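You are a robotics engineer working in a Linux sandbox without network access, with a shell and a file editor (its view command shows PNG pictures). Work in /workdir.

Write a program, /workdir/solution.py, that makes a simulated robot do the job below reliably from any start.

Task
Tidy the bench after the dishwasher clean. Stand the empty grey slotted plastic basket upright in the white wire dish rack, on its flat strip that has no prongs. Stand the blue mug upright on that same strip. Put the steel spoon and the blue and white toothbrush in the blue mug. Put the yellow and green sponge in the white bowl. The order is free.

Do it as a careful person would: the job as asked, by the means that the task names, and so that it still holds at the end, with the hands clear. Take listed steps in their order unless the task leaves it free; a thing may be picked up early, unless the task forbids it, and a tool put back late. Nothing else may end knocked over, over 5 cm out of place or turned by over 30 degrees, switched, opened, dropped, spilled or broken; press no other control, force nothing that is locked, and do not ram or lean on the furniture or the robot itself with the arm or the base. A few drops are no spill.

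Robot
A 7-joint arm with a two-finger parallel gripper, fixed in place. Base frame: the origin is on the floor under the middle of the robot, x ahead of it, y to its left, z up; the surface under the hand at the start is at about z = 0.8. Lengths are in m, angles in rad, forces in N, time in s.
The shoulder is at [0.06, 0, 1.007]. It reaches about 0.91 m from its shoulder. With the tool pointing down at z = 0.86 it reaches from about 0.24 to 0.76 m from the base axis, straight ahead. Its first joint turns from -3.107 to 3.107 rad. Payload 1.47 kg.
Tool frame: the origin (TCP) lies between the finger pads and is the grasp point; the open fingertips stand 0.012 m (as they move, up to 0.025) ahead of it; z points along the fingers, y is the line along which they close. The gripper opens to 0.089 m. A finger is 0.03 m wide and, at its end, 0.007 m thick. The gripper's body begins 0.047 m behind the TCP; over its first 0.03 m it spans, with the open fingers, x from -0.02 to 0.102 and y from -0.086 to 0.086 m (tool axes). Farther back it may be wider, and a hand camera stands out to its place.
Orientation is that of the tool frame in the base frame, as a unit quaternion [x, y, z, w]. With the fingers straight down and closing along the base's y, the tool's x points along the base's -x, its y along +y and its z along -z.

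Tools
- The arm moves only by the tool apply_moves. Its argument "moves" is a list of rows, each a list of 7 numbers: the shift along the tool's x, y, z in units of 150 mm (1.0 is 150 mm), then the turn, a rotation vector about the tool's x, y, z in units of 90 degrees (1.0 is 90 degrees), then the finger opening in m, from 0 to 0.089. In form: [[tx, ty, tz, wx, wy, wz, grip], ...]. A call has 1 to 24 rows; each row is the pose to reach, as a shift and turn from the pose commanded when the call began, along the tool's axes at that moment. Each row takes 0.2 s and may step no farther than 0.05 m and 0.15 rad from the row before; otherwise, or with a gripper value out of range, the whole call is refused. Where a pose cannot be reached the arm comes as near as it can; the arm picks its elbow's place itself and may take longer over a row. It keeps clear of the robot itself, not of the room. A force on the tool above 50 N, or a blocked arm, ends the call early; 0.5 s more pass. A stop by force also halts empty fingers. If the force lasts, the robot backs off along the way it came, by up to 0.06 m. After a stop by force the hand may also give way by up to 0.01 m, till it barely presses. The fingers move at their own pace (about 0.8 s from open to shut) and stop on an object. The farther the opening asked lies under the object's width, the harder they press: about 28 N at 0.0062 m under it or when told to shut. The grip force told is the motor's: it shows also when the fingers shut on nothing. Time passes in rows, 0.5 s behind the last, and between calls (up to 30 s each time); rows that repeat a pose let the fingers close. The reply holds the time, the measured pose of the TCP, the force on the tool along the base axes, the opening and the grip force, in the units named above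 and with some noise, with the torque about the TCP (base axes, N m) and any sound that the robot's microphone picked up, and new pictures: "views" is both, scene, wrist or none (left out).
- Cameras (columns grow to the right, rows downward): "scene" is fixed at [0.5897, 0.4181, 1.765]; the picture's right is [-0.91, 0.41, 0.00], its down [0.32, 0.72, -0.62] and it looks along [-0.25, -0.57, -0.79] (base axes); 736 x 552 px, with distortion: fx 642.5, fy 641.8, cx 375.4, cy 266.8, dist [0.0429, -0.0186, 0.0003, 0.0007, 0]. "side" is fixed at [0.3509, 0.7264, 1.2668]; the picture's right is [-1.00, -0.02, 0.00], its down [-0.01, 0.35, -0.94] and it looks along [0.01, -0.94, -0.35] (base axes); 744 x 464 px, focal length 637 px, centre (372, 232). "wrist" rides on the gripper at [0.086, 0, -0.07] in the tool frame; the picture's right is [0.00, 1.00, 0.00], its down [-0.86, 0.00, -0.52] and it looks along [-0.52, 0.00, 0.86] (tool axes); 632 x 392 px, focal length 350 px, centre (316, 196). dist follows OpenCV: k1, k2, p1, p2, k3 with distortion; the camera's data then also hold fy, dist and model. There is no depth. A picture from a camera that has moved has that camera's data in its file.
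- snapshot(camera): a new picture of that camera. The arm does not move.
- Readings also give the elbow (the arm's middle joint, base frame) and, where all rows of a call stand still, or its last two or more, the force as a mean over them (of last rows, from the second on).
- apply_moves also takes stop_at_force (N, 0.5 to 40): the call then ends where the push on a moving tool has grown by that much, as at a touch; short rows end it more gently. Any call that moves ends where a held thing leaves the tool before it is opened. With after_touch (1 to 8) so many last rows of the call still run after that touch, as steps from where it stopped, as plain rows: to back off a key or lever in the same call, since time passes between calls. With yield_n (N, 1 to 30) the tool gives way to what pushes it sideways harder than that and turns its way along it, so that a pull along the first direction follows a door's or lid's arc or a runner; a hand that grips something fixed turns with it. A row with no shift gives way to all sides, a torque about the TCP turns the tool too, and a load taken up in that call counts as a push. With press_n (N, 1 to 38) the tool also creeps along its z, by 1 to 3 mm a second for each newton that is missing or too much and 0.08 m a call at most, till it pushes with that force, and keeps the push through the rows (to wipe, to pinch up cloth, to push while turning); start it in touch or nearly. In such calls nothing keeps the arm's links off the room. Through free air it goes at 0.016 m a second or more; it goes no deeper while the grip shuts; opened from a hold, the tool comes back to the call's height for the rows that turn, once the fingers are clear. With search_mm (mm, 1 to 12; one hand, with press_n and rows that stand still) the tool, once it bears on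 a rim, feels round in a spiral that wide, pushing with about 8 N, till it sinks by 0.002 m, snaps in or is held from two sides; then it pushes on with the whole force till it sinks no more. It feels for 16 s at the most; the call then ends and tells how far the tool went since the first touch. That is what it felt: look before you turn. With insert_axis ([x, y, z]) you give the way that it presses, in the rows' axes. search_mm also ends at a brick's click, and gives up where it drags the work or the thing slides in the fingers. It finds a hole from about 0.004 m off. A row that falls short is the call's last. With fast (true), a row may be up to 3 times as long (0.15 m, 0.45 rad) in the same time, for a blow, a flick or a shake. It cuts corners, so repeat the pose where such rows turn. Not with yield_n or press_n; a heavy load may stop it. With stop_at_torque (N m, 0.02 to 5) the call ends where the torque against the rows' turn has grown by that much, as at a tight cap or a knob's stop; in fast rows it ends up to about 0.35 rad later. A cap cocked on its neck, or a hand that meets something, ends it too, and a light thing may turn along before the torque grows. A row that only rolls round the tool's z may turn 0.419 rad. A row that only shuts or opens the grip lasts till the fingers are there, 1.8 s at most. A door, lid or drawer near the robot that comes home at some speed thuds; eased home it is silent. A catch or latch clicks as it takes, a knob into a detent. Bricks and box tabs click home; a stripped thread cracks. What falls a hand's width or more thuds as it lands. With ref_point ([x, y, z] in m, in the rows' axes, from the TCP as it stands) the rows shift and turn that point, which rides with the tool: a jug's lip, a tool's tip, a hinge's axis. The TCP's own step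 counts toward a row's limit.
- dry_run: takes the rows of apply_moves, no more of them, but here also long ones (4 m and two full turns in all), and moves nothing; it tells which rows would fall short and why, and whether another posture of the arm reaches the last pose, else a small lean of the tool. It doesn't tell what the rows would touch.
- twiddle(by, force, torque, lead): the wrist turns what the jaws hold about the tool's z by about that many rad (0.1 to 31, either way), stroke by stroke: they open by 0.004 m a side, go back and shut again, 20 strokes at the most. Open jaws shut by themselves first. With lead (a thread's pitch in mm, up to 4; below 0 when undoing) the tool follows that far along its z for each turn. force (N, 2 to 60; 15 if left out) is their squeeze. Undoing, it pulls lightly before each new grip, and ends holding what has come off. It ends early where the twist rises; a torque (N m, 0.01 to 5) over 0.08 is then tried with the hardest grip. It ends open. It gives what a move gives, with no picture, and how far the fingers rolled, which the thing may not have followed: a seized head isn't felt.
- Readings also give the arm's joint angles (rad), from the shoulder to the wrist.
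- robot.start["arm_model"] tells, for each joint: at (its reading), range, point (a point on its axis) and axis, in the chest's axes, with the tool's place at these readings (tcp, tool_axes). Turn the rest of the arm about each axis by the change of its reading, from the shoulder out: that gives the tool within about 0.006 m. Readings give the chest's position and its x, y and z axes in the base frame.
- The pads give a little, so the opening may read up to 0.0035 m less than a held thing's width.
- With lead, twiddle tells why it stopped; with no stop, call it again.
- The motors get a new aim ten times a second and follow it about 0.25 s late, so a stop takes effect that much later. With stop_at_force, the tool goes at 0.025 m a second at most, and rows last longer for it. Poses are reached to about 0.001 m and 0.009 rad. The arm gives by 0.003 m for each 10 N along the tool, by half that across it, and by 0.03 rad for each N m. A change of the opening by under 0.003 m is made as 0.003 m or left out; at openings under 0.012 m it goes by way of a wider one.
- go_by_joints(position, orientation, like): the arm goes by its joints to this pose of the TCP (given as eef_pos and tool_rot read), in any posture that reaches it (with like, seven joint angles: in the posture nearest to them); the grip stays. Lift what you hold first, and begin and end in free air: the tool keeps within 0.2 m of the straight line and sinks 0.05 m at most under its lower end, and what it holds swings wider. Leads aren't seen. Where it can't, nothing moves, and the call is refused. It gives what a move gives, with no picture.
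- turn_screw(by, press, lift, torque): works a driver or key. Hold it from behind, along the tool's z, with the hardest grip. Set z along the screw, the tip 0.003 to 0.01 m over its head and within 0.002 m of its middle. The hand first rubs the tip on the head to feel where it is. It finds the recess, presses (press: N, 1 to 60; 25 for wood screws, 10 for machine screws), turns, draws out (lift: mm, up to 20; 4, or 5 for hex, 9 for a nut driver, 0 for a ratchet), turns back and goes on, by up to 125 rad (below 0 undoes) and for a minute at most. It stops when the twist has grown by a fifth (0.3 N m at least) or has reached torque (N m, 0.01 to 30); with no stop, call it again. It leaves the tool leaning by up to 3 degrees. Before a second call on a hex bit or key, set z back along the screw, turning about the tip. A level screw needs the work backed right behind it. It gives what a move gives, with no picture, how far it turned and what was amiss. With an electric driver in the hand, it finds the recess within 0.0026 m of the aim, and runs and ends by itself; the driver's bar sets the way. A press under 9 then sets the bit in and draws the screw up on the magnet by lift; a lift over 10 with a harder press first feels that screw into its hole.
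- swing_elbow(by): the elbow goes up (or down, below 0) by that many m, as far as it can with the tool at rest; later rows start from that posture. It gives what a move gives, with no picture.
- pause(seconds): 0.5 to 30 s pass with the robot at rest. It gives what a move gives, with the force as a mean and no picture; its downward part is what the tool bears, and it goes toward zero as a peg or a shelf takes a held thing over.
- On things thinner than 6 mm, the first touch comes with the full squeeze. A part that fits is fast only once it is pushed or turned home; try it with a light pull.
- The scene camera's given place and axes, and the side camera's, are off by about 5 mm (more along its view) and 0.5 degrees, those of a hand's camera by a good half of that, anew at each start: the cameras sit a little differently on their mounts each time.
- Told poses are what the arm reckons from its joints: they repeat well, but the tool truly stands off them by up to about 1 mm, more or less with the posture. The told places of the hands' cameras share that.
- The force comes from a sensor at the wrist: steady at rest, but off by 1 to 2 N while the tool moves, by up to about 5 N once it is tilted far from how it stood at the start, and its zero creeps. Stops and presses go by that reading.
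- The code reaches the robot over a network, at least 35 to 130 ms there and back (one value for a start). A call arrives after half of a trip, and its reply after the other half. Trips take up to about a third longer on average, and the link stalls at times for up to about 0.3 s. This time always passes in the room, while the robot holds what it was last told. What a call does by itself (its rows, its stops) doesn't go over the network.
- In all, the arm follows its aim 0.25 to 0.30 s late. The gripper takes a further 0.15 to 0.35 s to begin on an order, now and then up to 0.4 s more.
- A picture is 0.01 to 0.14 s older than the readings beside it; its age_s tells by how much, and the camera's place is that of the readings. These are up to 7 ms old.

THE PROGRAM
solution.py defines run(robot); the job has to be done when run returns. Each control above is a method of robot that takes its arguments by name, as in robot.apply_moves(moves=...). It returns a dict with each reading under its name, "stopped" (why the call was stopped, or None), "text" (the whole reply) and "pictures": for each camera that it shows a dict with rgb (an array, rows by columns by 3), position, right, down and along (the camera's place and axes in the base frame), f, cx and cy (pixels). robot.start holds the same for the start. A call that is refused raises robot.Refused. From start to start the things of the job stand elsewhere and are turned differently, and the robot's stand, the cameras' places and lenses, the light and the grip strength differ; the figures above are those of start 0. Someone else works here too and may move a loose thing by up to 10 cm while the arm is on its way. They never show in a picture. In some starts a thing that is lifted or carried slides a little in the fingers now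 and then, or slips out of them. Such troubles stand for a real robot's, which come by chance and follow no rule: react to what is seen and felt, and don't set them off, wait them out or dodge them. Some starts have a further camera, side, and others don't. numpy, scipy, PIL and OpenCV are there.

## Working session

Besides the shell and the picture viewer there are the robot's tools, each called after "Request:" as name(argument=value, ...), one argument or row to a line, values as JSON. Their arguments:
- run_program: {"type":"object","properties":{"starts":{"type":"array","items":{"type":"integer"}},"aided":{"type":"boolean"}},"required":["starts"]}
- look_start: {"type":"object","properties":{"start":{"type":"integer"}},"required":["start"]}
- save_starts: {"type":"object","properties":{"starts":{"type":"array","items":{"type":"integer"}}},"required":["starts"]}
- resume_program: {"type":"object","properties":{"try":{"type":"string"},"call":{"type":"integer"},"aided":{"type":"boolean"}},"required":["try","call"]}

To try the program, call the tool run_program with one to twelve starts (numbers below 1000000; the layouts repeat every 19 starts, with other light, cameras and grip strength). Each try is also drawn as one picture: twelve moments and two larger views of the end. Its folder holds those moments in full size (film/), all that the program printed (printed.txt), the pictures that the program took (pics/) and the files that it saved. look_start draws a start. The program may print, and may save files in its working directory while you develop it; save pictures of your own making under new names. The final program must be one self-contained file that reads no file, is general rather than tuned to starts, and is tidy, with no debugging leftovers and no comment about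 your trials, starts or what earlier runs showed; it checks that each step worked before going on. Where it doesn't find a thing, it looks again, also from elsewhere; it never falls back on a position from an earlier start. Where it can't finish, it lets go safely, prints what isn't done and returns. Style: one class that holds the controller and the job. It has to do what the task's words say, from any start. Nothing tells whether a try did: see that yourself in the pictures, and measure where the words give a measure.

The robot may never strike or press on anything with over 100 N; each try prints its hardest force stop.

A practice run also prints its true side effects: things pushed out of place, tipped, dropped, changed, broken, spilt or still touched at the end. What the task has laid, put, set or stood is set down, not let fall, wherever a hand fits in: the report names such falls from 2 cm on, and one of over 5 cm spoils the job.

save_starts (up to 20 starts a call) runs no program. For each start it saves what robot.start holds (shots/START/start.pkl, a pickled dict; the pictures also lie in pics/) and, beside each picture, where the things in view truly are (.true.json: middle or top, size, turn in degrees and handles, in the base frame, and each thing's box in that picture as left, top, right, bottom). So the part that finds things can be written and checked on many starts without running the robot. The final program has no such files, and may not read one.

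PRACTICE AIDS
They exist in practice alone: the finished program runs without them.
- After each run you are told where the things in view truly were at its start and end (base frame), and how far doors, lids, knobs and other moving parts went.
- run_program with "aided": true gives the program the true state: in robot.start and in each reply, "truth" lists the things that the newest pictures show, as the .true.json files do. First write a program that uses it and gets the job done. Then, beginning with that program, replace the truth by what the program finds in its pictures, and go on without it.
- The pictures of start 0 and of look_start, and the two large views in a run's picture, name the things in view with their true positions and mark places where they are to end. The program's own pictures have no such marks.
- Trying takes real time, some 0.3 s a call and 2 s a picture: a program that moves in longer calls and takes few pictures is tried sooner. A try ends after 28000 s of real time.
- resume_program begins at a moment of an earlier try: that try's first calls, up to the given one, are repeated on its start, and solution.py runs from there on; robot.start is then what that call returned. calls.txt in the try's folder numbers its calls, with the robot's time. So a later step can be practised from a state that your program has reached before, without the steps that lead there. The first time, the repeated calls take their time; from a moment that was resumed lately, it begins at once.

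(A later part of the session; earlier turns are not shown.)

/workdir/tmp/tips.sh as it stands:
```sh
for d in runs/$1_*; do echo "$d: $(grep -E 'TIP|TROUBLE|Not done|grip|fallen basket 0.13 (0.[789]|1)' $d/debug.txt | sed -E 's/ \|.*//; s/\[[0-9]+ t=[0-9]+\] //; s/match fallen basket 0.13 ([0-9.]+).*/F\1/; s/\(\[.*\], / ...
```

```bash
cd /workdir && cat src/c_job.py
```

```text
class BenchTidier:
    """The arm's controller and the job."""

    def __init__(self, robot):
        self.robot = robot
        self.state = robot.start
        self.opening = WIDE
        self.holding = None     # the name of the thing in the fingers
        self.trail = []         # the poses passed since it was gripped
        self.known = {}         # the spot where each thing was last seen or put
        self.overview = classify(robot.start["pictures"]["scene"])
        self.bare = bare_bench(self.overview)   # where some picture has shown the bench's wood
        self.view = None        # the hand camera's latest view
        self.camera_error = 0   # how far that camera sits ahead of its told place
        self.slots = None       # where the basket and the mug go along the strip
        self.leans = {}         # the way each utensil leans in the mug
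        self.delivered = set()  # the things that the hand has set down at their places
        self.failed = []        # grasp poses that met something or caught nothing

    # ---- The arm's kinematics

    def forward(self, joints):
        """The tool's place and axes, and each joint's point and axis, at these joint angles."""
        model = self.robot.start["arm_model"]
        points, spins = np.array(model["point"]), np.array(model["axis"])
        turns = Rotation.from_rotvec(spins * (joints - model["at"])[:, None]).as_matrix()
        turn, shift = np.eye(3), np.array(self.robot.start["chest position"])
        for i, point in enumerate(points.copy()):
            points[i], spins[i] = turn @ point + shift, turn @ spins[i]
            shift = shift + turn @ (point - turns[i] @ point)
            turn = turn @ turns[i]
        return turn @ model["tcp"] + shift, turn @ np.transpose(model["tool_axes"]), points, spins

    def follow(self, joints, pose, free=(1, 1, 1, 1, 1, 1, 1)):
        """The joint angles that reach a nearby pose with the least motion, or None."""
        goal = axes(pose)
        for _ in range(8):
            place, turn, points, spins = self.forward(joints)
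            error = np.r_[pose[:3] - place, Rotation.from_matrix(goal @ turn.T).as_rotvec()]
            if np.linalg.norm(error) < 0.002:
                return joints
            jacobian = np.vstack([np.cross(spins, place - points).T, spins.T]) * free
            damped = jacobian @ jacobian.T + 1e-4 * np.eye(6)
            joints = joints + jacobian.T @ np.linalg.solve(damped, error)
        return None

    def posture(self, pose):
        """The joint angles with the elbow straight up at a pose, or None."""
        joints = np.array([azimuth(pose), 0, 0, 1.6, 0, 1.55, -twist_of(pose)])
        place, turn = self.forward(joints)[:2]
        for step in between(pose_from(place, Rotation.from_matrix(turn)), pose, 0.1, 0.3):
            joints = self.follow(joints, step, free=(1, 1, 0, 1, 1, 1, 1))
            if joints is None:
                return None
        return joints

    def reachable(self, route, strained):
        """Whether the arm can follow a route with its wrist bent and its elbow in front."""
        span, bend = (0.645, 0.15) if strained else (0.636, 0.3)
        if any(stretch(pose) > span or abs(twist_of(pose)) > MAX_TWIST for pose in route):
            return False
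        joints = self.posture(route[0])
        for pose in along_route(route, 0.06, 0.2):
            joints = None if joints is None else self.follow(joints, pose)
            if joints is None or not (joints[1] > -0.75 and joints[3] < 3.13
                                      and bend < joints[5] < 2.6 and abs(joints[6]) < 3.11):
                return False
        return True

    def feasible(self, plans, strained=False):
        """The routes of the plans that the arm can follow, cheapest first."""
        for _, route in sorted(plans, key=lambda plan: plan[0]):
            untried = not any(alike(route[1], grasp) for grasp in self.failed)
            if untried and self.reachable(route, strained):
                yield route

    def best(self, plans):
        """The cheapest route that the arm follows with ease, or failing that at its limits."""
        for route in itertools.chain(self.feasible(plans), self.feasible(plans, strained=True)):
            return route
        raise RuntimeError("no way within the arm's reach")

    # ---- Moving

    def here(self):
        return pose_from(self.state["eef_pos"], Rotation.from_quat(self.state["tool_rot"]))

    def send(self, poses, **options):
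        """One call of apply_moves through the poses; returns why it stopped, if it did."""
        start = self.here()
        turn = axes(start)
        rows = [[*((pose[:3] - start[:3]) @ turn / 0.15),
                 *(Rotation.from_matrix(turn.T @ axes(pose)).as_rotvec() / (np.pi / 2)),
                 self.opening] for pose in poses]
        self.state = self.robot.apply_moves(moves=np.array(rows).tolist(), **options)
        end, stopped = self.here(), self.state["stopped"]
        reached = np.argmin([np.linalg.norm(pose[:3] - end[:3]) for pose in poses])
        self.trail += poses[:reached + 1]
        if self.holding and (not self.gripped() or "left the tool" in (stopped or "")):
            self.check_hold()
        return stopped

    def check_hold(self):
        """Lets the fingers settle, and stops the step if they have indeed lost their thing."""
        self.state = self.robot.pause(seconds=1)
        if not self.gripped():
            name, self.holding, pose = self.holding, None, self.here()
            self.known[name] = np.r_[pose[:2], self.support(name, pose), self.known[name][3]]
            raise RuntimeError(f"the {name} slipped from the fingers")

    def move(self, *goals, step=0.03):
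        """Goes through free air, by way of each of the goals."""
        poses = along_route([self.here(), *goals], step, min(0.14, 5 * step))
        for first in range(0, len(poses), 24):
            rows = poses[first:first + 24]
            stopped = self.send(rows)
            if stopped or np.linalg.norm(self.here()[:3] - rows[-1][:3]) > 0.012:
                raise RuntimeError(f"the arm stopped short ({stopped})")

    def feel(self, goal, step=0.005, force=5):
        """Goes slowly toward the goal; returns whether something was touched on the way."""
        while True:
            poses = between(self.here(), goal, step, 0.03)
            if self.send(poses[:24], stop_at_force=force):
                return True
            if len(poses) <= 24:
                return False

    def fingers(self, opening):
        self.opening = opening
        self.send([self.here()] * 3)

    def gripped(self):
        """Whether a thing holds the fingers apart, or bears on them where they are not shut."""
        bearing = self.opening > 0 and self.state["grip_force"] > 3
        return bearing or self.state["gripper_width"] > self.opening + 0.001

    def grip(self, name, opening, widths):
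        """Shuts the fingers on a thing, which has to hold them within these widths apart."""
        self.fingers(opening)
        if not (self.gripped() and widths[0] < self.state["gripper_width"] < widths[1]):
            self.failed.append(self.here())
            raise RuntimeError(f"the fingers missed the {name}")
        self.holding, self.trail = name, [self.here()]
        self.delivered.discard(name)

    def release(self, opening):
        self.holding = None
        self.fingers(opening)

    def by_joints(self, pose, joints):
        self.state = self.robot.go_by_joints(
            position=pose[:3].tolist(), like=joints.tolist(),
            orientation=Rotation.from_matrix(axes(pose)).as_quat().tolist())

    def straighten(self):
        """Brings the elbow back up where it has drifted aside."""
        pose = self.here()
        joints = self.posture(pose)
        if joints is not None and np.abs(joints - self.state["joint angles"]).max() > 0.3:
            self.by_joints(pose, joints)

    def travel(self, goal):
        """Takes the empty hand to a pose, over everything on the bench."""
        start = self.here()
        route = [eased(at_height(pose, max(pose[2], CLEAR))) for pose in (start, goal)]
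        if abs(twist_of(start) - twist_of(goal)) > 1 or abs(start[4] - goal[4]) > 0.6:
            turn, distance, z, twist, _, _ = (to_polar(route[0]) + to_polar(route[1])) / 2
            route.insert(1, eased(from_polar([turn, np.clip(distance, 0.36, 0.55), z, twist, 0, 0])))
        self.move(*route, step=0.04)
        self.straighten()
        self.move(goal)

    # ---- Looking

    def picture(self, camera):
        """A new picture with its class maps."""
        view = classify(self.robot.snapshot(camera=camera)["pictures"][camera])
        if camera == "wrist":
            view["position"] = view["position"] + self.camera_error * np.array(view["along"])
        return view

    def look(self, camera="wrist"):
        """A new view of the bench, without the fingers."""
        view = self.picture(camera)
        if camera == "wrist":
            view = self.view = masked(view, *finger_outlines(self.here(), self.state["gripper_width"]))
        self.bare = np.maximum(self.bare, bare_bench(view))
        return view

    def support(self, name, point):
        """The height of a thing's foot at a place: in the rack, in the bowl or on the bench."""
        if name == "bowl":
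            return BENCH
        if "rack" in self.known and all(np.abs(relative(point, self.known["rack"])[:2]) < [0.19, 0.14]):
            return BENCH + RACK_FLOOR
        if "bowl" in self.known and apart(point, self.known["bowl"]) < 0.05:
            return BENCH + BOWL_FLOOR
        return BENCH

    def locate(self, name, view, centre, span):
        """The best match for a thing in a view, within span of the centre, as (score, spot)."""
        if name == "rack":      # its mesh matches only at the right range, which cameras tell poorly
            return best_of(entry for rise in (-0.008, 0, 0.008, 0.016)
                           for entry in search(name, view, np.r_[centre[:2], BENCH + rise], span))
        if name in UTENSILS and "rack" in self.known:
            view = masked(view, placed(OUTLINES["rack"], self.known["rack"]))
        level = self.support(name, centre) if span < 0.2 else BENCH
        return best_of(refine(name, view, at_height(spot, self.support(name, spot)))
                       for _, spot in search(name, view, np.r_[centre[:2], level], span))

    def see(self, name, near, lenience=1.0):
        """Looks for a thing near a place with the hand's camera; returns its spot or None."""
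        score, spot = self.locate(name, self.look(), near, 0.13)
        return spot if score * lenience > SURE[name] else None

    def view_of(self, spot, height=1.1):
        """A pose from which the hand's camera looks down on a spot."""
        far = radius(spot)
        distance = np.clip(far - 0.04, 0.33, 0.66)
        pitch = np.radians(31) + np.arctan2(far - distance - 0.04, height + 0.1 - spot[2])
        pitch = min(pitch, np.interp(distance, [0.33, 0.45], np.radians([8, 45])))
        return from_polar([azimuth(spot), distance, height, 0, pitch, 0])

    def guesses(self, name):
        """Places worth a close look: the last spot, then what other viewpoints suggest."""
        if name in self.known:
            yield self.known[name]
        for camera in ("scene", "side"):
            if camera in self.robot.start["pictures"]:
                score, spot = self.locate(name, self.look(camera), WORKSPACE, 0.7)
                if score > 0.9 * SURE[name] and radius(spot) < REACH:
                    yield spot
        for distance, turn in itertools.product((0.55, 0.3), np.radians([-20, 15, -55, 50])):
            centre = at_height(SHOULDER + distance * heading(turn), BENCH)
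            self.travel(self.view_of(centre, height=1.16))
            score, spot = self.locate(name, self.look(), centre, 0.3)
            if score > 0.9 * SURE[name]:
                yield spot

    def find(self, name):
        """Finds a thing and leaves the hand's camera looking down on it."""
        for spot in self.guesses(name):
            for _ in range(3):
                self.travel(self.view_of(spot))
                guess, spot = spot, self.see(name, spot)
                if spot is None:
                    break
                if apart(spot, guess) < 0.04:
                    self.known[name] = spot
                    return spot
        raise LookupError(f"the {name} is nowhere to be seen")

    def find_rack(self):
        """Finds the rack, and from its known size how far off the hand's camera sits."""
        rack, along = self.find("rack"), np.array(self.view["along"])
        wire = np.r_[WIRE_PITCH * heading(rack[3]), 0]
        _, rack = best_of(refine("rack", self.view, rack + k * wire) for k in range(-2, 3))
        error = (BENCH - rack[2]) / along[2]
        self.known["rack"] = rack + np.r_[error * along, 0]
        self.camera_error += error

    def survey(self):
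        """Notes what the fixed camera shows clearly, as first guesses and as things to avoid."""
        for name in ("rack", "bowl", "basket", "mug", "sponge", "toothbrush"):
            score, spot = self.locate(name, self.overview, WORKSPACE, 0.7)
            if score > SURE[name] and radius(spot) < REACH:
                self.known[name] = spot

    # ---- Keeping clear

    def obstacles(self, *but):
        """Points on the outlines of all things of the job but these."""
        points = [placed(OUTLINES[name], spot) for name, spot in self.known.items() if name not in but]
        if "mug" in self.known:
            points += [placed(OUTLINES["leaning utensil"], [*self.known["mug"][:3], yaw])
                       for yaw in self.leans.values()]
        return np.vstack(points)

    def skyline(self, name, start, goal):
        """The height of the tallest thing that a carried one has to pass over."""
        way = np.array(between(np.r_[start[:3], 0, 0, 0], np.r_[goal[:3], 0, 0, 0], 0.03, np.pi))
        others = self.obstacles(name)
        return others[cdist(others[:, :2], way[:, :2]).min(axis=1) < 0.06, 2].max(initial=start[2])

    def covered(self, points):
        """For each point, 1 if no picture has shown bare bench under it."""
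        cells = np.round((points - GRID[0, 0])[:, :2] / GRID_STEP).astype(int)
        return 1 - self.bare[tuple(np.clip(cells, 0, len(GRID) - 1).T)]

    def overhang(self, pose):
        """A cost for a pose that may bring the hand's camera down on something unknown."""
        camera = beside(line((0.06, 0, -0.06), (0.11, 0, -0.06), step=0.01), [0, 0.025, 0])
        points = carried(camera, pose)[None]
        taken = [sample(view, points)[0, :, COOL] for view in (self.view, self.overview)]
        return 3 * np.minimum(*taken).mean()

    def clutter(self, point):
        """A cost for a place that is not in the middle of bare bench."""
        zone = np.vstack([ring(r, 0, 16) for r in (0.05, 0.1, 0.15)]) + [*point[:2], BENCH]
< truncated lines 301-495 >
...       cost = (pitch + 0.2 * abs(twist_of(grasp) - twist_of(down)) + 0.1 * abs(twist_of(grasp))
                    + 0.5 * abs(handle - np.radians(30)) + 0.3 * abs(np.sin(pinch))
                    + 20 * max(stretch(down) - 0.61, 0)
                    + crowding(grasp, 0.04, others) + crowding(down, 0.03, others))
            plans.append((cost, route))
        return self.best(plans)

    def stand_mug(self):
        grasp, *carry, inside, down = self.approach("mug", self.plan_mug, 0.04)
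        self.grip("mug", 0, (0.002, 0.016))
        self.move(*carry)
        if self.feel(inside):
            raise RuntimeError("the mug met something above the rack's floor")
        self.set_down(down, 0.03)
        self.delivered.add("mug")
        yaw = self.known["mug"][3] + down[3] - grasp[3]
        self.known["mug"] = np.r_[self.on_strip(self.slots["mug"]), yaw]
        self.withdraw(0.07, 0.0)

    # ---- The sponge

    def plan_sponge(self, spot):
        """The route that takes the sponge across its width and lays it in the bowl."""
        bowl = self.known["bowl"]
        inside = bowl[:3] - 0.008 * heading(azimuth(bowl)) + [0, 0, BOWL_FLOOR + SPONGE_HEIGHT]
        others = self.obstacles("sponge")
        high = self.skyline("sponge", spot, bowl) + 0.09
        plans = []
        for turn, pitch, twist in itertools.product(
                (0, np.pi), np.radians([0, 15, 30]), np.radians([0, -20, 20])):
            grasp = eased(np.r_[spot[:3] + [0, 0, 0.03], spot[3] + turn, pitch, 0])
            down = eased(np.r_[inside, azimuth(bowl) + twist, grasp[4], 0])
            route = [eased(raised(grasp, 0.12)), grasp, eased(at_height(grasp, high)),
                     eased(at_height(down, high)), down]
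            cost = (pitch + abs(twist) + 1.5 * abs(down[4] - grasp[4]) + abs(grasp[5])
                    + 0.1 * abs(twist_of(grasp)) + crowding(grasp, WIDE, others) + self.overhang(grasp))
            plans.append((cost, route))
        return self.best(plans)

    def put_sponge(self):
        _, *carry, down = self.approach("sponge", self.plan_sponge, WIDE)
        self.grip("sponge", 0.042, (0.035, 0.07))
        self.move(*carry, step=0.02)
        self.check_unmoved("bowl")
        self.feel(down)
        self.release(0.084)     # wide, so that no finger rubs on the foam as it withdraws
        self.delivered.add("sponge")
        self.known["sponge"] = self.known["bowl"] + [0, 0, BOWL_FLOOR, 0]
        self.withdraw(0.04, 0.06)

    # ---- The spoon and the toothbrush: pinched from above, then raised upright by the hand's pitch

    def utensil_picks(self, spot, ways):
        """Plans for pinching a lying utensil in any of the (along, turn, pitch, roll) ways."""
        others = self.obstacles(*UTENSILS)
        for along, turn, pitch, roll in ways:
            polar = to_polar(np.r_[placed([along, 0, 0], spot), spot[3] + turn, pitch, roll])
            polar[3] = np.clip(polar[3], 0.01 - MAX_TWIST, MAX_TWIST - 0.01)
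            grasp = raised(backed(from_polar(polar), PINCH), 0.006 + 0.02 * abs(roll) + 0.015 * pitch)
            if min(clearance(backed(grasp, by), 0.032, others) for by in (0, 0.04)) > 0.003:
                cost = (8 * abs(roll) + 2 * pitch + 5 * abs(along - 0.025)
                        + crowding(grasp, 0.032, others, 0.015))
                yield cost, [eased(backed(grasp, 0.12)), grasp, eased(backed(grasp, 0.02))]

    def upright_pick(self, name, spot):
        """The pick after which a utensil can be stood in the mug, or None if it is hemmed in."""
        ways = [(HALF_UTENSIL - UTENSILS[name], np.pi, 0, roll) for roll in np.radians([0, -4, 4])]
        return next(self.feasible(self.utensil_picks(spot, ways)), None)

    def plan_shift(self, name, spot):
        """A way to pinch a hemmed-in utensil anywhere along it and lay it on free bench."""
        ways = itertools.product((0, -0.03, 0.025, -0.07), (0, np.pi), np.radians([0, 20, 40]),
                                 np.radians(np.arange(-36, 37, 12)))
        others = self.obstacles(*UTENSILS)
        shaft = placed(OUTLINES[name], spot)
        for hover, grasp, _ in itertools.islice(self.feasible(self.utensil_picks(spot, ways)), 4):
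            lifted = raised(grasp, 0.008)
            plans = []
            for distance, yaw in itertools.product((0.07, 0.12, 0.17), np.radians(range(0, 360, 30))):
                way = distance * heading(yaw)
                gap = min(min(cdist(shaft + k * way, others).min(),
                              clearance(shifted(grasp, k * way), 0.02, others))
                          for k in (0.25, 0.5, 0.75, 1))
                cost = self.clutter(spot[:3] + way) + 4 * distance + 300 * max(0.02 - gap, 0)
                plans.append((cost, [hover, grasp, lifted, shifted(lifted, way)]))
            for route in self.feasible(plans):
                if self.upright_pick(name, spot + np.r_[route[3][:3] - lifted[:3], 0]) is not None:
                    return route
        raise RuntimeError(f"the {name} lies where the fingers cannot get at it")

    def utensil_insertions(self, name, pick):
        """Plans for lowering an upright utensil into the mug and leaning it on the rim."""
        mug, end = self.known["mug"], lower_end(UTENSILS[name])
        others = self.obstacles(*UTENSILS)
        entry = 0.012 if self.leans else 0.003      # a second utensil goes in behind the first
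        for twist, pitch in itertools.product(np.radians(range(-100, 101, 10)), np.radians([72, 66])):
            yaw = azimuth(mug) + twist
            stages = ((0.003, MUG_HEIGHT + 0.04, UPRIGHT), (entry, MUG_HEIGHT - 0.02, UPRIGHT),
                      (0.02, MUG_FLOOR, pitch))
            route = [holding_at(mug[:3] - back * heading(yaw) + [0, 0, z], end, yaw, tilt)
                     for back, z, tilt in stages]
            cost = abs(abs(twist) - np.radians(50)) + 0.2 * abs(twist - twist_of(pick[-1])) - pitch
            yield cost + crowding(route[-1], 0.035, others, 0.02), route

    def utensil_raisings(self, name, pick, over):
        """Plans for raising a utensil upright low over bare bench, since a level one may drop."""
        lifted = pick[-1]
        for swing, distance in itertools.product(np.radians(range(-40, 41, 10)), (0.44, 0.5, 0.56)):
            upright = from_polar([azimuth(lifted) + swing, distance, BENCH + UTENSILS[name] + 0.07,
                                  twist_of(over), UPRIGHT, 0])
            risk = self.clutter(upright[:3] + 0.04 * heading(upright[3])) + 2 * apart(lifted, upright)
            a, b = to_polar(lifted), to_polar(upright)
            for turned, tilted, rise in ((0.5, 0.5, 0), (0.75, 0.3, 0), (1, 0, 0), (0.1, 0, 0.1)):
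                share = [0.6, 0.6, 0.2 + 0.6 * tilted, turned, tilted, 1]
                middle = raised(from_polar(a + (b - a) * share), rise)
                hazard = self.hazard(name, [lifted, middle, upright], 0.02)
                yield risk + hazard - tilted + 5 * rise, [*pick, middle, upright]

    def utensil_crossings(self, name, upright, over):
        """Plans for taking an upright utensil to just over the mug, no higher than it has to go."""
        a, b = to_polar(upright), to_polar(over)
        for rise, share in itertools.product((0, 0.08), (0, 0.3, 0.6)):
            middle = at_height(from_polar(a + (b - a) * share), over[2] + rise)
            route = [upright, middle, raised(over, rise), over]
            yield self.hazard(name, route, 0.03) + 10 * rise - share, route

    def plan_utensil(self, name, spot):
        pick = self.upright_pick(name, spot)
        if pick is None:
            raise RuntimeError(f"the {name} is hemmed in")
        for over, *inside in itertools.islice(self.feasible(self.utensil_insertions(name, pick)), 4):
            raisings = self.feasible(self.utensil_raisings(name, pick, over))
            for *raising, upright in itertools.islice(raisings, 6):
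                for crossing in self.feasible(self.utensil_crossings(name, upright, over)):
                    return raising + crossing + inside
        raise RuntimeError(f"no way to take the {name} to the mug")

    def touch_bench(self, grasp):
        """Feels for the bench with the fingertips, so that they reach as low as they can."""
        self.feel(raised(grasp, -0.008), step=0.0015, force=3)

    def pinch_utensil(self, name, plan):
        """Takes a utensil off the bench by its plan; returns the rest of the route."""
        grasp, *rest = self.approach(name, lambda spot: plan(name, spot), 0.032, short=0.006)
        self.touch_bench(grasp)
        if abs(grasp[5]) > 0.1:
            self.fingers(0.018)
            self.touch_bench(grasp)
        self.grip(name, 0, (0.001, 0.017))
        return rest

    def shift_utensil(self, name):
        """Moves a hemmed-in utensil, just off the bench, to where it can be picked."""
        lifted, moved = self.pinch_utensil(name, self.plan_shift)
        pose = self.here()
        self.move(raised(pose, 0.008))
        self.feel(shifted(raised(pose, 0.008), moved[:3] - lifted[:3]))
        self.set_down(at_height(self.here(), pose[2]), 0.032, beyond=0.002)
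        self.known[name] = self.known[name] + np.r_[self.here()[:2] - pose[:2], 0, 0]
        self.withdraw(0.02, 0.07)

    def seat(self, name):
        """How far the held utensil has slid and swung in the fingers."""
        if name == "toothbrush":
            return toothbrush_seat(self.picture("wrist"), self.here())
        # A spoon that has rolled onto its edge hangs with its bowl a little ahead of the fingers.
        return 0.0, 0.06 if self.state["gripper_width"] < 0.006 else 0.0

    def lower_utensil(self, name, over, inside, down):
        """Feels a utensil down to the mug's floor, going round what stops it early, and lets it go."""
        self.move(over)
        if self.feel(inside, force=4):
            raise RuntimeError(f"the {name} met the mug's rim")
        touched = self.feel(down, force=4)
        for aside in (0.012, -0.012):
            if self.here()[2] > down[2] + 0.022:
                goal = shifted(down, aside * axes(down)[:, 1])
                self.feel(at_height(goal, self.here()[2] + 0.012), force=4)
                touched = self.feel(goal, force=4)
        if not touched:
            self.feel(raised(self.here(), -0.015), step=0.002, force=4)
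        self.release(0.035)
        self.leans[name] = down[3]
        self.known.pop(name, None)
        self.withdraw(0.02, 0.07)
        self.move(np.r_[self.here()[:2], CLEAR, down[3], np.radians(30), 0])

    def put_utensil(self, name):
        if self.upright_pick(name, self.find(name)) is None:
            self.shift_utensil(name)
            self.find(name)
        route = self.pinch_utensil(name, self.plan_utensil)
        self.move(*route[:-3])
        seat = self.seat(name)
        self.lower_utensil(name, *(reseated(pose, UTENSILS[name], *seat) for pose in route[-3:]))

    # ---- The checks, and the job as a whole

    def basket_has_fallen(self):
        """Looks whether the basket lies on its side on the bench, as it may after a slip."""
        self.known.pop("fallen basket", None)
        last = self.known.get("basket")
        if last is not None and self.support("basket", last) == BENCH:
            self.travel(self.view_of(last))
            spot = self.see("fallen basket", last)
            if spot is not None:
                self.known["basket"] = self.known["fallen basket"] = spot
        return "fallen basket" in self.known

    def stands_on_strip(self, name):
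        self.find_rack()
        if self.slots is None:
            self.choose_slots()
        if name == "basket" and self.basket_has_fallen():
            return False
        spot = self.find(name)
        along, across, _ = relative(spot, self.known["rack"])
        aligned = name == "mug" or abs(turn_between(name, spot, self.known["rack"])) < 0.25
        other = "basket" if name == "mug" else "mug"
        leaves_room = other in self.delivered or abs(along - self.slots[other]) > 0.155
        on_strip = abs(across + STRIP) < 0.035 and abs(along) < 0.18
        return name in self.delivered and on_strip and aligned and leaves_room

    def lies_in_bowl(self, name):
        bowl = self.find("bowl")
        return apart(self.find(name), bowl) < 0.04 and name in self.delivered

    def stands_in_mug(self, name):
        """Seen from above, the spoon breaks up the mug's even floor and the toothbrush shows blue."""
        mug = self.find("mug")
        if name not in self.leans:
            return False
        floor = np.vstack([ring(r, MUG_HEIGHT - 0.01) for r in np.arange(0.003, 0.022, 0.003)])
        if name == "spoon":
            light = sample(self.view, placed(floor, mug)[None])[0, :, LIGHT]
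            return np.ptp(np.percentile(light, [10, 90])) > 0.58
        mouth = np.vstack([floor, ring(0.025, MUG_HEIGHT), ring(0.029, MUG_HEIGHT)])
        return sample(self.view, placed(mouth, mug)[None])[0, :, BLUE].mean() > 0.04

    def ensure(self, name, check, step):
        """Does a step until its check holds; returns what stood in the way, or None."""
        trouble = None
        for attempt in range(ATTEMPTS + 1):
            try:
                if check(name):
                    return None
                trouble = trouble or "it did not end up there"
                if attempt < ATTEMPTS:
                    step()
            except LookupError as error:
                return str(error)
            except (RuntimeError, self.robot.Refused) as error:
                trouble = str(error)
                self.recover()
        return trouble

    def tidy(self):
        """Does the job, and then goes over it again, since a later step may upset an earlier one."""
        jobs = [
            ("basket", "on the rack's strip", self.stands_on_strip, self.stand_basket),
            ("mug", "on the rack's strip", self.stands_on_strip, self.stand_mug),
            ("sponge", "in the bowl", self.lies_in_bowl, self.put_sponge),
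            ("spoon", "in the mug", self.stands_in_mug, lambda: self.put_utensil("spoon")),
            ("toothbrush", "in the mug", self.stands_in_mug, lambda: self.put_utensil("toothbrush")),
        ]
        self.survey()
        ready = from_polar([azimuth(self.here()), 0.45, 1.2, 0, np.radians(31), 0])
        with contextlib.suppress(self.robot.Refused):
            self.by_joints(ready, self.posture(ready))
        for _ in range(2):
            self.failed = []
            troubles = [self.ensure(name, check, step) for name, _, check, step in jobs]
        with contextlib.suppress(RuntimeError, self.robot.Refused):
            self.travel(from_polar([0, 0.42, 1.2, 0, 0.3, 0]))
        for (name, place, _, _), trouble in zip(jobs, troubles):
            if trouble:
                print(f"Not done: the {name} {place} ({trouble}).")


def run(robot):
    BenchTidier(robot).tidy()
```

```bash
cd /workdir && sed -n 298,500p src/c_job.py
```

```text
    def clutter(self, point):
        """A cost for a place that is not in the middle of bare bench."""
        zone = np.vstack([ring(r, 0, 16) for r in (0.05, 0.1, 0.15)]) + [*point[:2], BENCH]
        nearest = np.linalg.norm(self.obstacles(*UTENSILS)[:, :2] - point[:2], axis=1).min()
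        return 4 * self.covered(zone).mean() + 15 * max(0.2 - nearest, 0)

    def hazard(self, name, route, margin):
        """A cost for taking a utensil along a route near other things or low over unknown ones."""
        others = self.obstacles(*UTENSILS)
        shaft = line((-UTENSILS[name], 0, TIP), (2 * HALF_UTENSIL - UTENSILS[name], 0, TIP), step=0.02)
        path = along_route(route, 0.04, 0.4)
        swept = np.vstack([carried(shaft, pose) for pose in path])
        gap = min(cdist(swept, others).min(), *(clearance(pose, 0.01, others) for pose in path))
        return 200 * max(margin - gap, 0) + 0.1 * self.covered(swept[swept[:, 2] < BENCH + 0.1]).sum()

    # ---- Picking and placing

    def still_at(self, name, spot, lenience):
        """Looks again from nearer by; returns the better spot, or None if the thing seems moved."""
        seen = self.see(name, spot, lenience)
        if seen is None or apart(seen, spot) > 0.02:
            return None
        turn = 0 if name == "mug" else turn_between(name, spot, seen)
        return np.r_[seen[:3], spot[3] + turn] if abs(turn) < 0.25 else None

    def approach(self, name, plan, opening, short=0.0):
        """Brings the open fingers round a thing, to so far short of the grasp; returns the route on."""
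        steady = False
        for _ in range(4):
            spot = self.known[name]
            hover, grasp, *rest = plan(spot)
            self.opening = WIDE
            self.travel(hover)
            seen = self.still_at(name, spot, lenience=1.15)
            if seen is not None:
                yaw = grasp[3] + seen[3] - spot[3]
                grasp = np.r_[placed(relative(grasp, spot), seen), yaw, grasp[4:]]
            if steady or seen is not None:
                self.opening = opening
                self.reach_in(name, grasp, backed(grasp, 0.05))
                if steady or self.still_at(name, seen, lenience=1.7) is not None:
                    self.reach_in(name, grasp, raised(grasp, short))
                    return [grasp, *rest]
                self.move(hover)
            self.opening = WIDE
            steady = apart(self.find(name), spot) < 0.008
        raise RuntimeError(f"the {name} does not stay where it was seen")

    def reach_in(self, name, grasp, pose):
        if self.feel(pose):
            self.failed.append(grasp)
            raise RuntimeError(f"the hand met something on its way to the {name}")

    def check_unmoved(self, name):
        """Stops the step if the thing that the hand is heading for shows clearly at another place."""
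        seen = self.see(name, self.known[name], lenience=0.85)
        if seen is not None and apart(seen, self.known[name]) > 0.02:
            self.known[name] = seen
            raise RuntimeError(f"the {name} has been moved")

    def set_down(self, pose, opening, beyond=0.012):
        """Lowers the held thing until it stands, expected at this pose, and lets it go."""
        if not self.feel(raised(pose, 0.008)):
            self.feel(raised(pose, -beyond), step=0.002)
        self.release(opening)

    def withdraw(self, up, back):
        """Draws the fingers off a thing that they have let go, and opens them."""
        self.move(eased(raised(backed(self.here(), back), up)), step=0.015)
        self.fingers(WIDE)

    def recover(self):
        """Takes a held thing back the way it came, sets it down, and brings the hand clear."""
        regardless = contextlib.suppress(RuntimeError, self.robot.Refused)
        if self.holding:
            origin, *way = self.trail
            with regardless:
                self.move(*[pose for pose in way[::-1] if pose[2] > origin[2] + 0.028])
            if self.holding:
                with regardless:
                    self.feel(at_height(self.here(), origin[2] - 0.003), step=0.003)
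        with regardless:
            loose = min(WIDE, self.state["gripper_width"] + 0.025)
            self.release(WIDE if self.holding == "sponge" else loose)
            self.withdraw(0.06, 0.04)

    # ---- The basket and the mug

    def on_strip(self, along):
        return placed([along, -STRIP, RACK_FLOOR], self.known["rack"])

    def choose_slots(self):
        """Shares the strip out: the mug at the end that is easier to reach, the basket beside it."""
        first, second = (abs(radius(self.on_strip(along)) - 0.58) for along in (-0.14, 0.14))
        mug, basket = (-0.142, 0.04) if first < second else (0.118, -0.062)
        self.slots = {"mug": mug, "basket": basket}

    def plan_basket(self, spot):
        """The route that takes the basket by its handle."""
        along = self.slots["basket"]
        handle = [0, 0, BASKET_HANDLE - 0.003]
        others = self.obstacles("basket")
        # It enters the rack over the near half of the strip, if that is still free.
        direct = self.support("basket", spot) > BENCH or "mug" in self.delivered
        entry = self.on_strip(along if direct else -0.6 * along)
        high = self.skyline("basket", spot, entry) + BASKET_HANDLE + 0.035
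        plans = []
        for pitch, grasp_turn, set_turn in itertools.product(
                np.radians([0, 15, 25, 30, 35, 40, 45]), (0, np.pi), (0, np.pi)):
            grasp = np.r_[spot[:3] + handle, spot[3] + grasp_turn, pitch, 0]
            down = np.r_[self.on_strip(along) + handle, self.known["rack"][3] + set_turn, pitch, 0]
            over = np.r_[entry[:2], high, down[3:]]
            route = [eased(raised(grasp, 0.12)), grasp, raised(grasp, 0.03),
                     eased(at_height(grasp, high)), eased(over), raised(down, 0.04), down]
            cost = (pitch + 0.3 * abs(twist_of(grasp) - twist_of(down))
                    + 20 * max(stretch(down) - 0.61, 0) + crowding(grasp, 0.06, others))
            plans.append((cost, route))
        return self.best(plans)

    def rightings(self, spot):
        """Plans for pinching the fallen basket's handle and swinging the basket upright where it lies."""
        others = self.obstacles("basket", "fallen basket")
        _, out, up = toppled([0, 0, BASKET_HANDLE])
        for turn, pitch, lean in itertools.product((0, np.pi), np.radians([0, 20]), np.radians([0, 15, 30])):
            stages = []
            for angle in np.radians([0, 30, 60, 90]):
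                handle = [0, out * np.cos(angle), up * np.cos(angle) + BASKET_HANDLE * np.sin(angle)]
                pose = np.r_[placed(handle, spot), spot[3] + turn, pitch, 0]
                stages.append(backed(swung(pose, heading(spot[3]), angle - lean), 0.003))
            grasp, down = stages[0], stages[-1]
            off = backed(down, 0.05)
            route = [eased(backed(grasp, 0.16)), grasp, *(raised(pose, 0.015) for pose in stages), down,
                     off, eased(np.r_[off[:2], CLEAR, grasp[3:5], 0])]
            gap = min(clearance(pose, 0.035, others) for pose in along_route(route, 0.04, 0.3))
            if gap > 0.003:
                yield pitch + lean + 0.1 * abs(twist_of(grasp)) + 30 * max(0.02 - gap, 0), route

    def plan_push(self, spot):
        """The route that pushes the fallen basket by its rim, away from what hems its handle in."""
        others = self.obstacles("basket", "fallen basket")
        away = -heading(spot[3] + np.pi / 2)
        if not any(self.feasible(self.rightings(spot + np.r_[0.075 * away, 0]))):
            raise RuntimeError("the basket has fallen where the hand cannot stand it up")
        mouth = placed([0, BASKET_RIM / 2 + 0.025, BASKET_WIDTH + 0.005], spot)
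        plans = []
        for turn, pitch in itertools.product((0, np.pi), np.radians([0, 20])):
            start = np.r_[mouth, spot[3] + turn, pitch, 0]
            route = [eased(raised(start, 0.1)), start, shifted(start, 0.092 * away)]
            plans.append((pitch + 0.1 * abs(twist_of(start)) + crowding(start, 0, others), route))
        return self.best(plans)

    def right_basket(self):
        """Stands the fallen basket up again on the bench."""
        name = "fallen basket"
        if not any(self.feasible(self.rightings(self.known[name]))):
            start, end = self.approach(name, self.plan_push, 0)
            self.feel(end)
            self.move(shifted(self.here(), 0.15 * (start - end)[:3]))
            self.withdraw(0.05, 0.0)
            self.find(name)
        _, *swing, down, off, clear = self.approach(
            name, lambda spot: self.best(list(self.rightings(spot))), 0.035)
        self.known["basket"] = self.known[name]
        self.grip("basket", 0, (0.004, 0.02))
        self.move(*swing, step=0.015)
        self.set_down(down, 0.035)
        self.move(off, clear, step=0.015)
        self.fingers(WIDE)

    def stand_basket(self):
        if "fallen basket" in self.known:
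            return self.right_basket()
        _, *carry, down = self.approach("basket", self.plan_basket, 0.06)
        self.grip("basket", 0, (0.004, 0.02))
        self.move(*carry)
        self.set_down(down, 0.05)
        self.delivered.add("basket")
        self.known["basket"] = np.r_[self.on_strip(self.slots["basket"]), down[3]]
        self.withdraw(0.03, 0.07)

    def plan_mug(self, spot):
        """The route that takes the mug by its wall and stands it with the handle out of the way."""
        rack, along = self.known["rack"], self.slots["mug"]
        others = self.obstacles("mug")
        inward = 0 if along < 0 else np.pi
        high = self.skyline("mug", spot, self.on_strip(along)) + MUG_HEIGHT + 0.03
        plans = []
        for pitch, pinch, side, handle in itertools.product(
                np.radians([0, 12, 24]), np.radians(np.arange(45, 316, 15)), (1, -1),
                np.radians([-30, 0, 20, 40])):
            goal = np.r_[self.on_strip(along), rack[3] + inward - np.sign(along) * handle]
            rim = (MUG_RADIUS - 0.004) * heading(pinch) + [0, 0, MUG_HEIGHT - 0.018]
            grasp, down = (np.r_[placed(rim, mug), mug[3] + pinch + side * np.pi / 2, pitch, 0]
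                           for mug in (spot, goal))
            route = [eased(raised(grasp, 0.12)), grasp, raised(grasp, 0.03),
                     eased(at_height(grasp, high)), eased(at_height(down, high)),
                     raised(down, 0.05), down]
            cost = (pitch + 0.2 * abs(twist_of(grasp) - twist_of(down)) + 0.1 * abs(twist_of(grasp))
                    + 0.5 * abs(handle - np.radians(30)) + 0.3 * abs(np.sin(pinch))
                    + 20 * max(stretch(down) - 0.61, 0)
                    + crowding(grasp, 0.04, others) + crowding(down, 0.03, others))
            plans.append((cost, route))
        return self.best(plans)
```

Request:
run_program(
  starts=[2,3,7,16],
  aided=true,
)

```text
start 2: the program ran to its end; ended at 152 s after 76 calls; force stops 0; side effects: cutlery basket tipped; picture: runs/040_start2/film.png
truly, at the start (base frame, m): cutlery basket middle [0.623, 0.337, 0.891], turned -50.0 degrees; drainer top [0.797, -0.009, 0.824], turned -45.0 degrees; used mug middle [0.281, 0.442, 0.847], turned -5.0 degrees; spoon middle [0.555, 0.179, 0.809], turned 41.0 degrees; toothbrush middle [0.451, 0.204, 0.808], turned 71.0 degrees; sponge middle [0.578, 0.451, 0.816]; used cereal bowl middle [0.763, 0.467, 0.834], turned -45.0 degrees
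truly, at the end (base frame, m): cutlery basket middle [0.598, 0.366, 0.845], turned -52.0 degrees; drainer top [0.797, -0.009, 0.824], turned -45.0 degrees; used mug middle [0.281, 0.442, 0.847], turned -5.0 degrees; spoon middle [0.555, 0.179, 0.809], turned 41.0 degrees; toothbrush middle [0.451, 0.204, 0.808], turned 71.0 degrees; sponge middle [0.569, 0.459, 0.816]; used cereal bowl middle [0.763, 0.467, 0.834], turned -45.0 degrees
truly, parts that move: spray bottle trigger turns from 0 (shut) to 20 (open) degrees: -0 at the start, -0 to -0 on the way, -0 at the end; left bench drawer slides from 0 (shut) to 420 (open) mm: 0 at the start, 0 to 0 on the way, 0 at the end

start 3: the program ran to its end; ended at 220 s after 110 calls; force stops 0; side effects: none; picture: runs/040_start3/film.png
truly, at the start (base frame, m): cutlery basket middle [0.552, 0.337, 0.891], turned -50.0 degrees; drainer top [0.726, -0.009, 0.824], turned -45.0 degrees; used mug middle [0.201, 0.445, 0.847], turned -97.0 degrees; spoon middle [0.484, 0.179, 0.809], turned 41.0 degrees; toothbrush middle [0.376, 0.39, 0.808], turned 67.0 degrees; sponge middle [0.552, 0.556, 0.816]; used cereal bowl middle [0.693, 0.467, 0.834], turned -45.0 degrees
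truly, at the end (base frame, m): cutlery basket middle [0.756, -0.038, 0.915], turned -135.0 degrees; drainer top [0.726, -0.009, 0.824], turned -45.0 degrees; used mug middle [0.201, 0.445, 0.847], turned -97.0 degrees; spoon middle [0.478, 0.177, 0.809], turned 39.0 degrees; toothbrush middle [0.376, 0.39, 0.808], turned 67.0 degrees; sponge middle [0.552, 0.556, 0.816]; used cereal bowl middle [0.693, 0.467, 0.834], turned -45.0 degrees
truly, parts that move: kitchen scale tare button slides from 0 (shut) to 2 (open) mm: -0 at the start, -0 to -0 on the way, -0 at the end; spray bottle trigger turns from 0 (shut) to 20 (open) degrees: -0 at the start, -0 to -0 on the way, -0 at the end; left bench drawer slides from 0 (shut) to 420 (open) mm: 0 at the start, 0 to 0 on the way, 0 at the end; right bench drawer slides from 0 (shut) to 420 (open) mm: 0 at the start, 0 to 0 on the way, 0 at the end

start 7: the program ran to its end; ended at 206 s after 104 calls; force stops 0; side effects: none; picture: runs/040_start7/film.png
truly, at the start (base frame, m): cutlery basket middle [0.552, 0.267, 0.891], turned -50.0 degrees; drainer top [0.726, -0.08, 0.824], turned -45.0 degrees; used mug middle [0.156, 0.396, 0.847], turned -11.0 degrees; spoon middle [0.484, 0.109, 0.809], turned 41.0 degrees; toothbrush middle [0.358, 0.151, 0.808], turned -139.0 degrees; sponge middle [0.551, 0.478, 0.816]; used cereal bowl middle [0.693, 0.396, 0.834], turned -45.0 degrees
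truly, at the end (base frame, m): cutlery basket middle [0.754, -0.109, 0.915], turned -135.0 degrees; drainer top [0.726, -0.08, 0.824], turned -45.0 degrees; used mug middle [0.156, 0.396, 0.847], turned -11.0 degrees; spoon middle [0.484, 0.109, 0.809], turned 41.0 degrees; toothbrush middle [0.358, 0.151, 0.808], turned -139.0 degrees; sponge middle [0.544, 0.499, 0.816]; used cereal bowl middle [0.693, 0.396, 0.834], turned -45.0 degrees
truly, parts that move: kitchen scale tare button slides from 0 (shut) to 2 (open) mm: -0 at the start, -0 to -0 on the way, -0 at the end; spray bottle trigger turns from 0 (shut) to 20 (open) degrees: -0 at the start, -0 to -0 on the way, -0 at the end

start 16: the program ran to its end; ended at 214 s after 118 calls; force stops 0; side effects: none; picture: runs/040_start16/film.png
truly, at the start (base frame, m): cutlery basket middle [0.529, -0.202, 0.891], turned -95.0 degrees; drainer top [0.407, -0.57, 0.824], turned -90.0 degrees; used mug middle [0.368, -0.001, 0.847], turned -108.0 degrees; spoon middle [0.369, -0.266, 0.809], turned -4.0 degrees; toothbrush middle [0.259, -0.094, 0.808], turned -108.0 degrees; sponge middle [0.741, 0.001, 0.816]; used cereal bowl middle [0.72, -0.21, 0.834], turned -90.0 degrees
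truly, at the end (base frame, m): cutlery basket middle [0.406, -0.611, 0.915], turned 180.0 degrees; drainer top [0.407, -0.57, 0.824], turned -90.0 degrees; used mug middle [0.368, -0.001, 0.847], turned -108.0 degrees; spoon middle [0.365, -0.265, 0.809], turned -5.0 degrees; toothbrush middle [0.259, -0.094, 0.808], turned -108.0 degrees; sponge middle [0.741, 0.001, 0.816]; used cereal bowl middle [0.72, -0.21, 0.834], turned -90.0 degrees; measuring cup middle [0.574, 0.157, 0.828], turned -125.0 degrees; lid middle [0.87, -0.1, 1.027], turned -90.0 degrees
truly, parts that move: kitchen scale tare button slides from 0 (shut) to 2 (open) mm: -0 at the start, -0 to -0 on the way, -0 at the end; spray bottle trigger turns from 0 (shut) to 20 (open) degrees: -0 at the start, -0 to -0 on the way, -0 at the end; left bench drawer slides from 0 (shut) to 420 (open) mm: 0 at the start, 0 to 0 on the way, 0 at the end
```

```bash
cd /workdir && sh tmp/tips.sh 040 && cat runs/040_start2/printed.txt && tail -60 runs/040_start2/debug.txt | cut -c1-220
```

```text
runs/040_start16: grip basket 0.0096 25.6;TIP toward rack;TIPPED tilt 90);TROUBLE the basket slipped from the fingers;F0.93;F0.91;F0.84;F0.98;F0.99;grip basket 0.0096 26.4;grip basket 0.0096 26.0;
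runs/040_start2: grip basket 0.0096 22.8;TIP away;TIPPED tilt 90);TROUBLE the basket slipped from the fingers;F0.79;TROUBLE the basket has fallen where the hand cannot stand it up;F0.79;TROUBLE the basket has fallen where the hand cannot stand it up;F0.78;TROUBLE the basket has fallen where the hand cannot stand it up;F0.78;TROUBLE the basket has fallen where the hand cannot stand it up;F0.78;
runs/040_start3: grip basket 0.0095 26.5;TIP toward rack;TIPPED tilt 90);TROUBLE the basket slipped from the fingers;F0.92;F0.91;F0.79;F0.94;F0.94;F0.70;grip basket 0.0095 25.8;grip basket 0.0095 25.9;
runs/040_start7: grip basket 0.0097 25.5;TIP toward rack;TIPPED tilt 90);TROUBLE the basket slipped from the fingers;F0.93;F0.94;F0.80;F0.98;F0.98;grip basket 0.0097 25.0;grip basket 0.0097 25.4;
[0 t=0] match rack 0.7 0.88 [0.85  0.057 0.809 5.502] err 9mm 0deg z=1.19
[0 t=0] match bowl 0.7 0.68 [ 0.765  0.467  0.8   -0.079] err 2mm 0deg z=1.19
[0 t=0] match basket 0.7 0.70 [0.628 0.332 0.8   0.707] err 7mm 1deg z=1.19
[0 t=0] match mug 0.7 0.79 [0.266 0.442 0.8   6.076] err 5mm -7deg z=1.19
[0 t=0] match sponge 0.7 0.72 [0.59  0.444 0.8   2.043] err 14mm -0deg z=1.19
[0 t=0] match toothbrush 0.7 1.01 [0.452 0.198 0.8   4.386] err 6mm 0deg z=1.19
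[4 t=20] match rack 0.13 1.31 [0.856 0.047 0.8   5.496] err 3mm -0deg z=1.10
[7 t=28] match fallen basket 0.13 0.43 [0.636 0.332 0.8   3.838]  z=1.10
[10 t=30] match basket 0.13 0.94 [0.621 0.336 0.8   0.701] err 2mm 0deg z=1.10
[13 t=33] match basket 0.13 0.95 [0.624 0.334 0.8   0.701] err 3mm 0deg z=1.09
[14 t=38] feel None False [-0. -0.  0.] [-0.8, 0.7, -0.2] 0.0602
[15 t=38] match basket 0.13 0.71 [0.621 0.338 0.8   0.697] err 2mm -0deg z=1.01
[16 t=41] feel None False [0.001 0.001 0.   ] [-0.9, 0.7, 0.0] 0.0602
[17 t=43] grip basket 0.0096 22.8
[17 t=43] TIP away
[23 t=56] TIPPED ([0.598, 0.366, 0.845], 90)
[23 t=56] TROUBLE the basket slipped from the fingers | None [ 0.547  0.373  1.086  1.18   0.386 -0.942]
[31 t=67] match rack 0.13 1.29 [0.856 0.046 0.8   5.496] err 3mm -0deg z=1.10
[34 t=76] match fallen basket 0.13 0.79 [0.625 0.338 0.8   0.662]  z=1.10
[34 t=76] TROUBLE the basket has fallen where the hand cannot stand it up | None [0.587 0.315 1.1   0.538 0.539 0.005]
[41 t=85] match rack 0.13 1.27 [0.857 0.047 0.8   5.496] err 3mm -0deg z=1.10
[44 t=94] match fallen basket 0.13 0.79 [0.624 0.338 0.8   0.659]  z=1.10
[44 t=94] TROUBLE the basket has fallen where the hand cannot stand it up | None [0.59  0.317 1.101 0.537 0.536 0.002]
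[51 t=104] match rack 0.13 1.26 [0.857 0.047 0.8   5.496] err 3mm -0deg z=1.10
[54 t=112] match fallen basket 0.13 0.78 [0.624 0.338 0.8   0.662]  z=1.10
[54 t=112] TROUBLE the basket has fallen where the hand cannot stand it up | None [ 0.591  0.317  1.099  0.54   0.54  -0.   ]
[61 t=122] match rack 0.13 1.28 [0.857 0.047 0.8   5.496] err 3mm -0deg z=1.10
[64 t=130] match fallen basket 0.13 0.78 [0.624 0.338 0.8   0.659]  z=1.10
[64 t=130] TROUBLE the basket has fallen where the hand cannot stand it up | None [0.59  0.317 1.1   0.537 0.543 0.004]
[71 t=139] match rack 0.13 1.27 [0.857 0.047 0.8   5.496] err 3mm -0deg z=1.10
[74 t=147] match fallen basket 0.13 0.78 [0.624 0.338 0.8   0.659]  z=1.10
```

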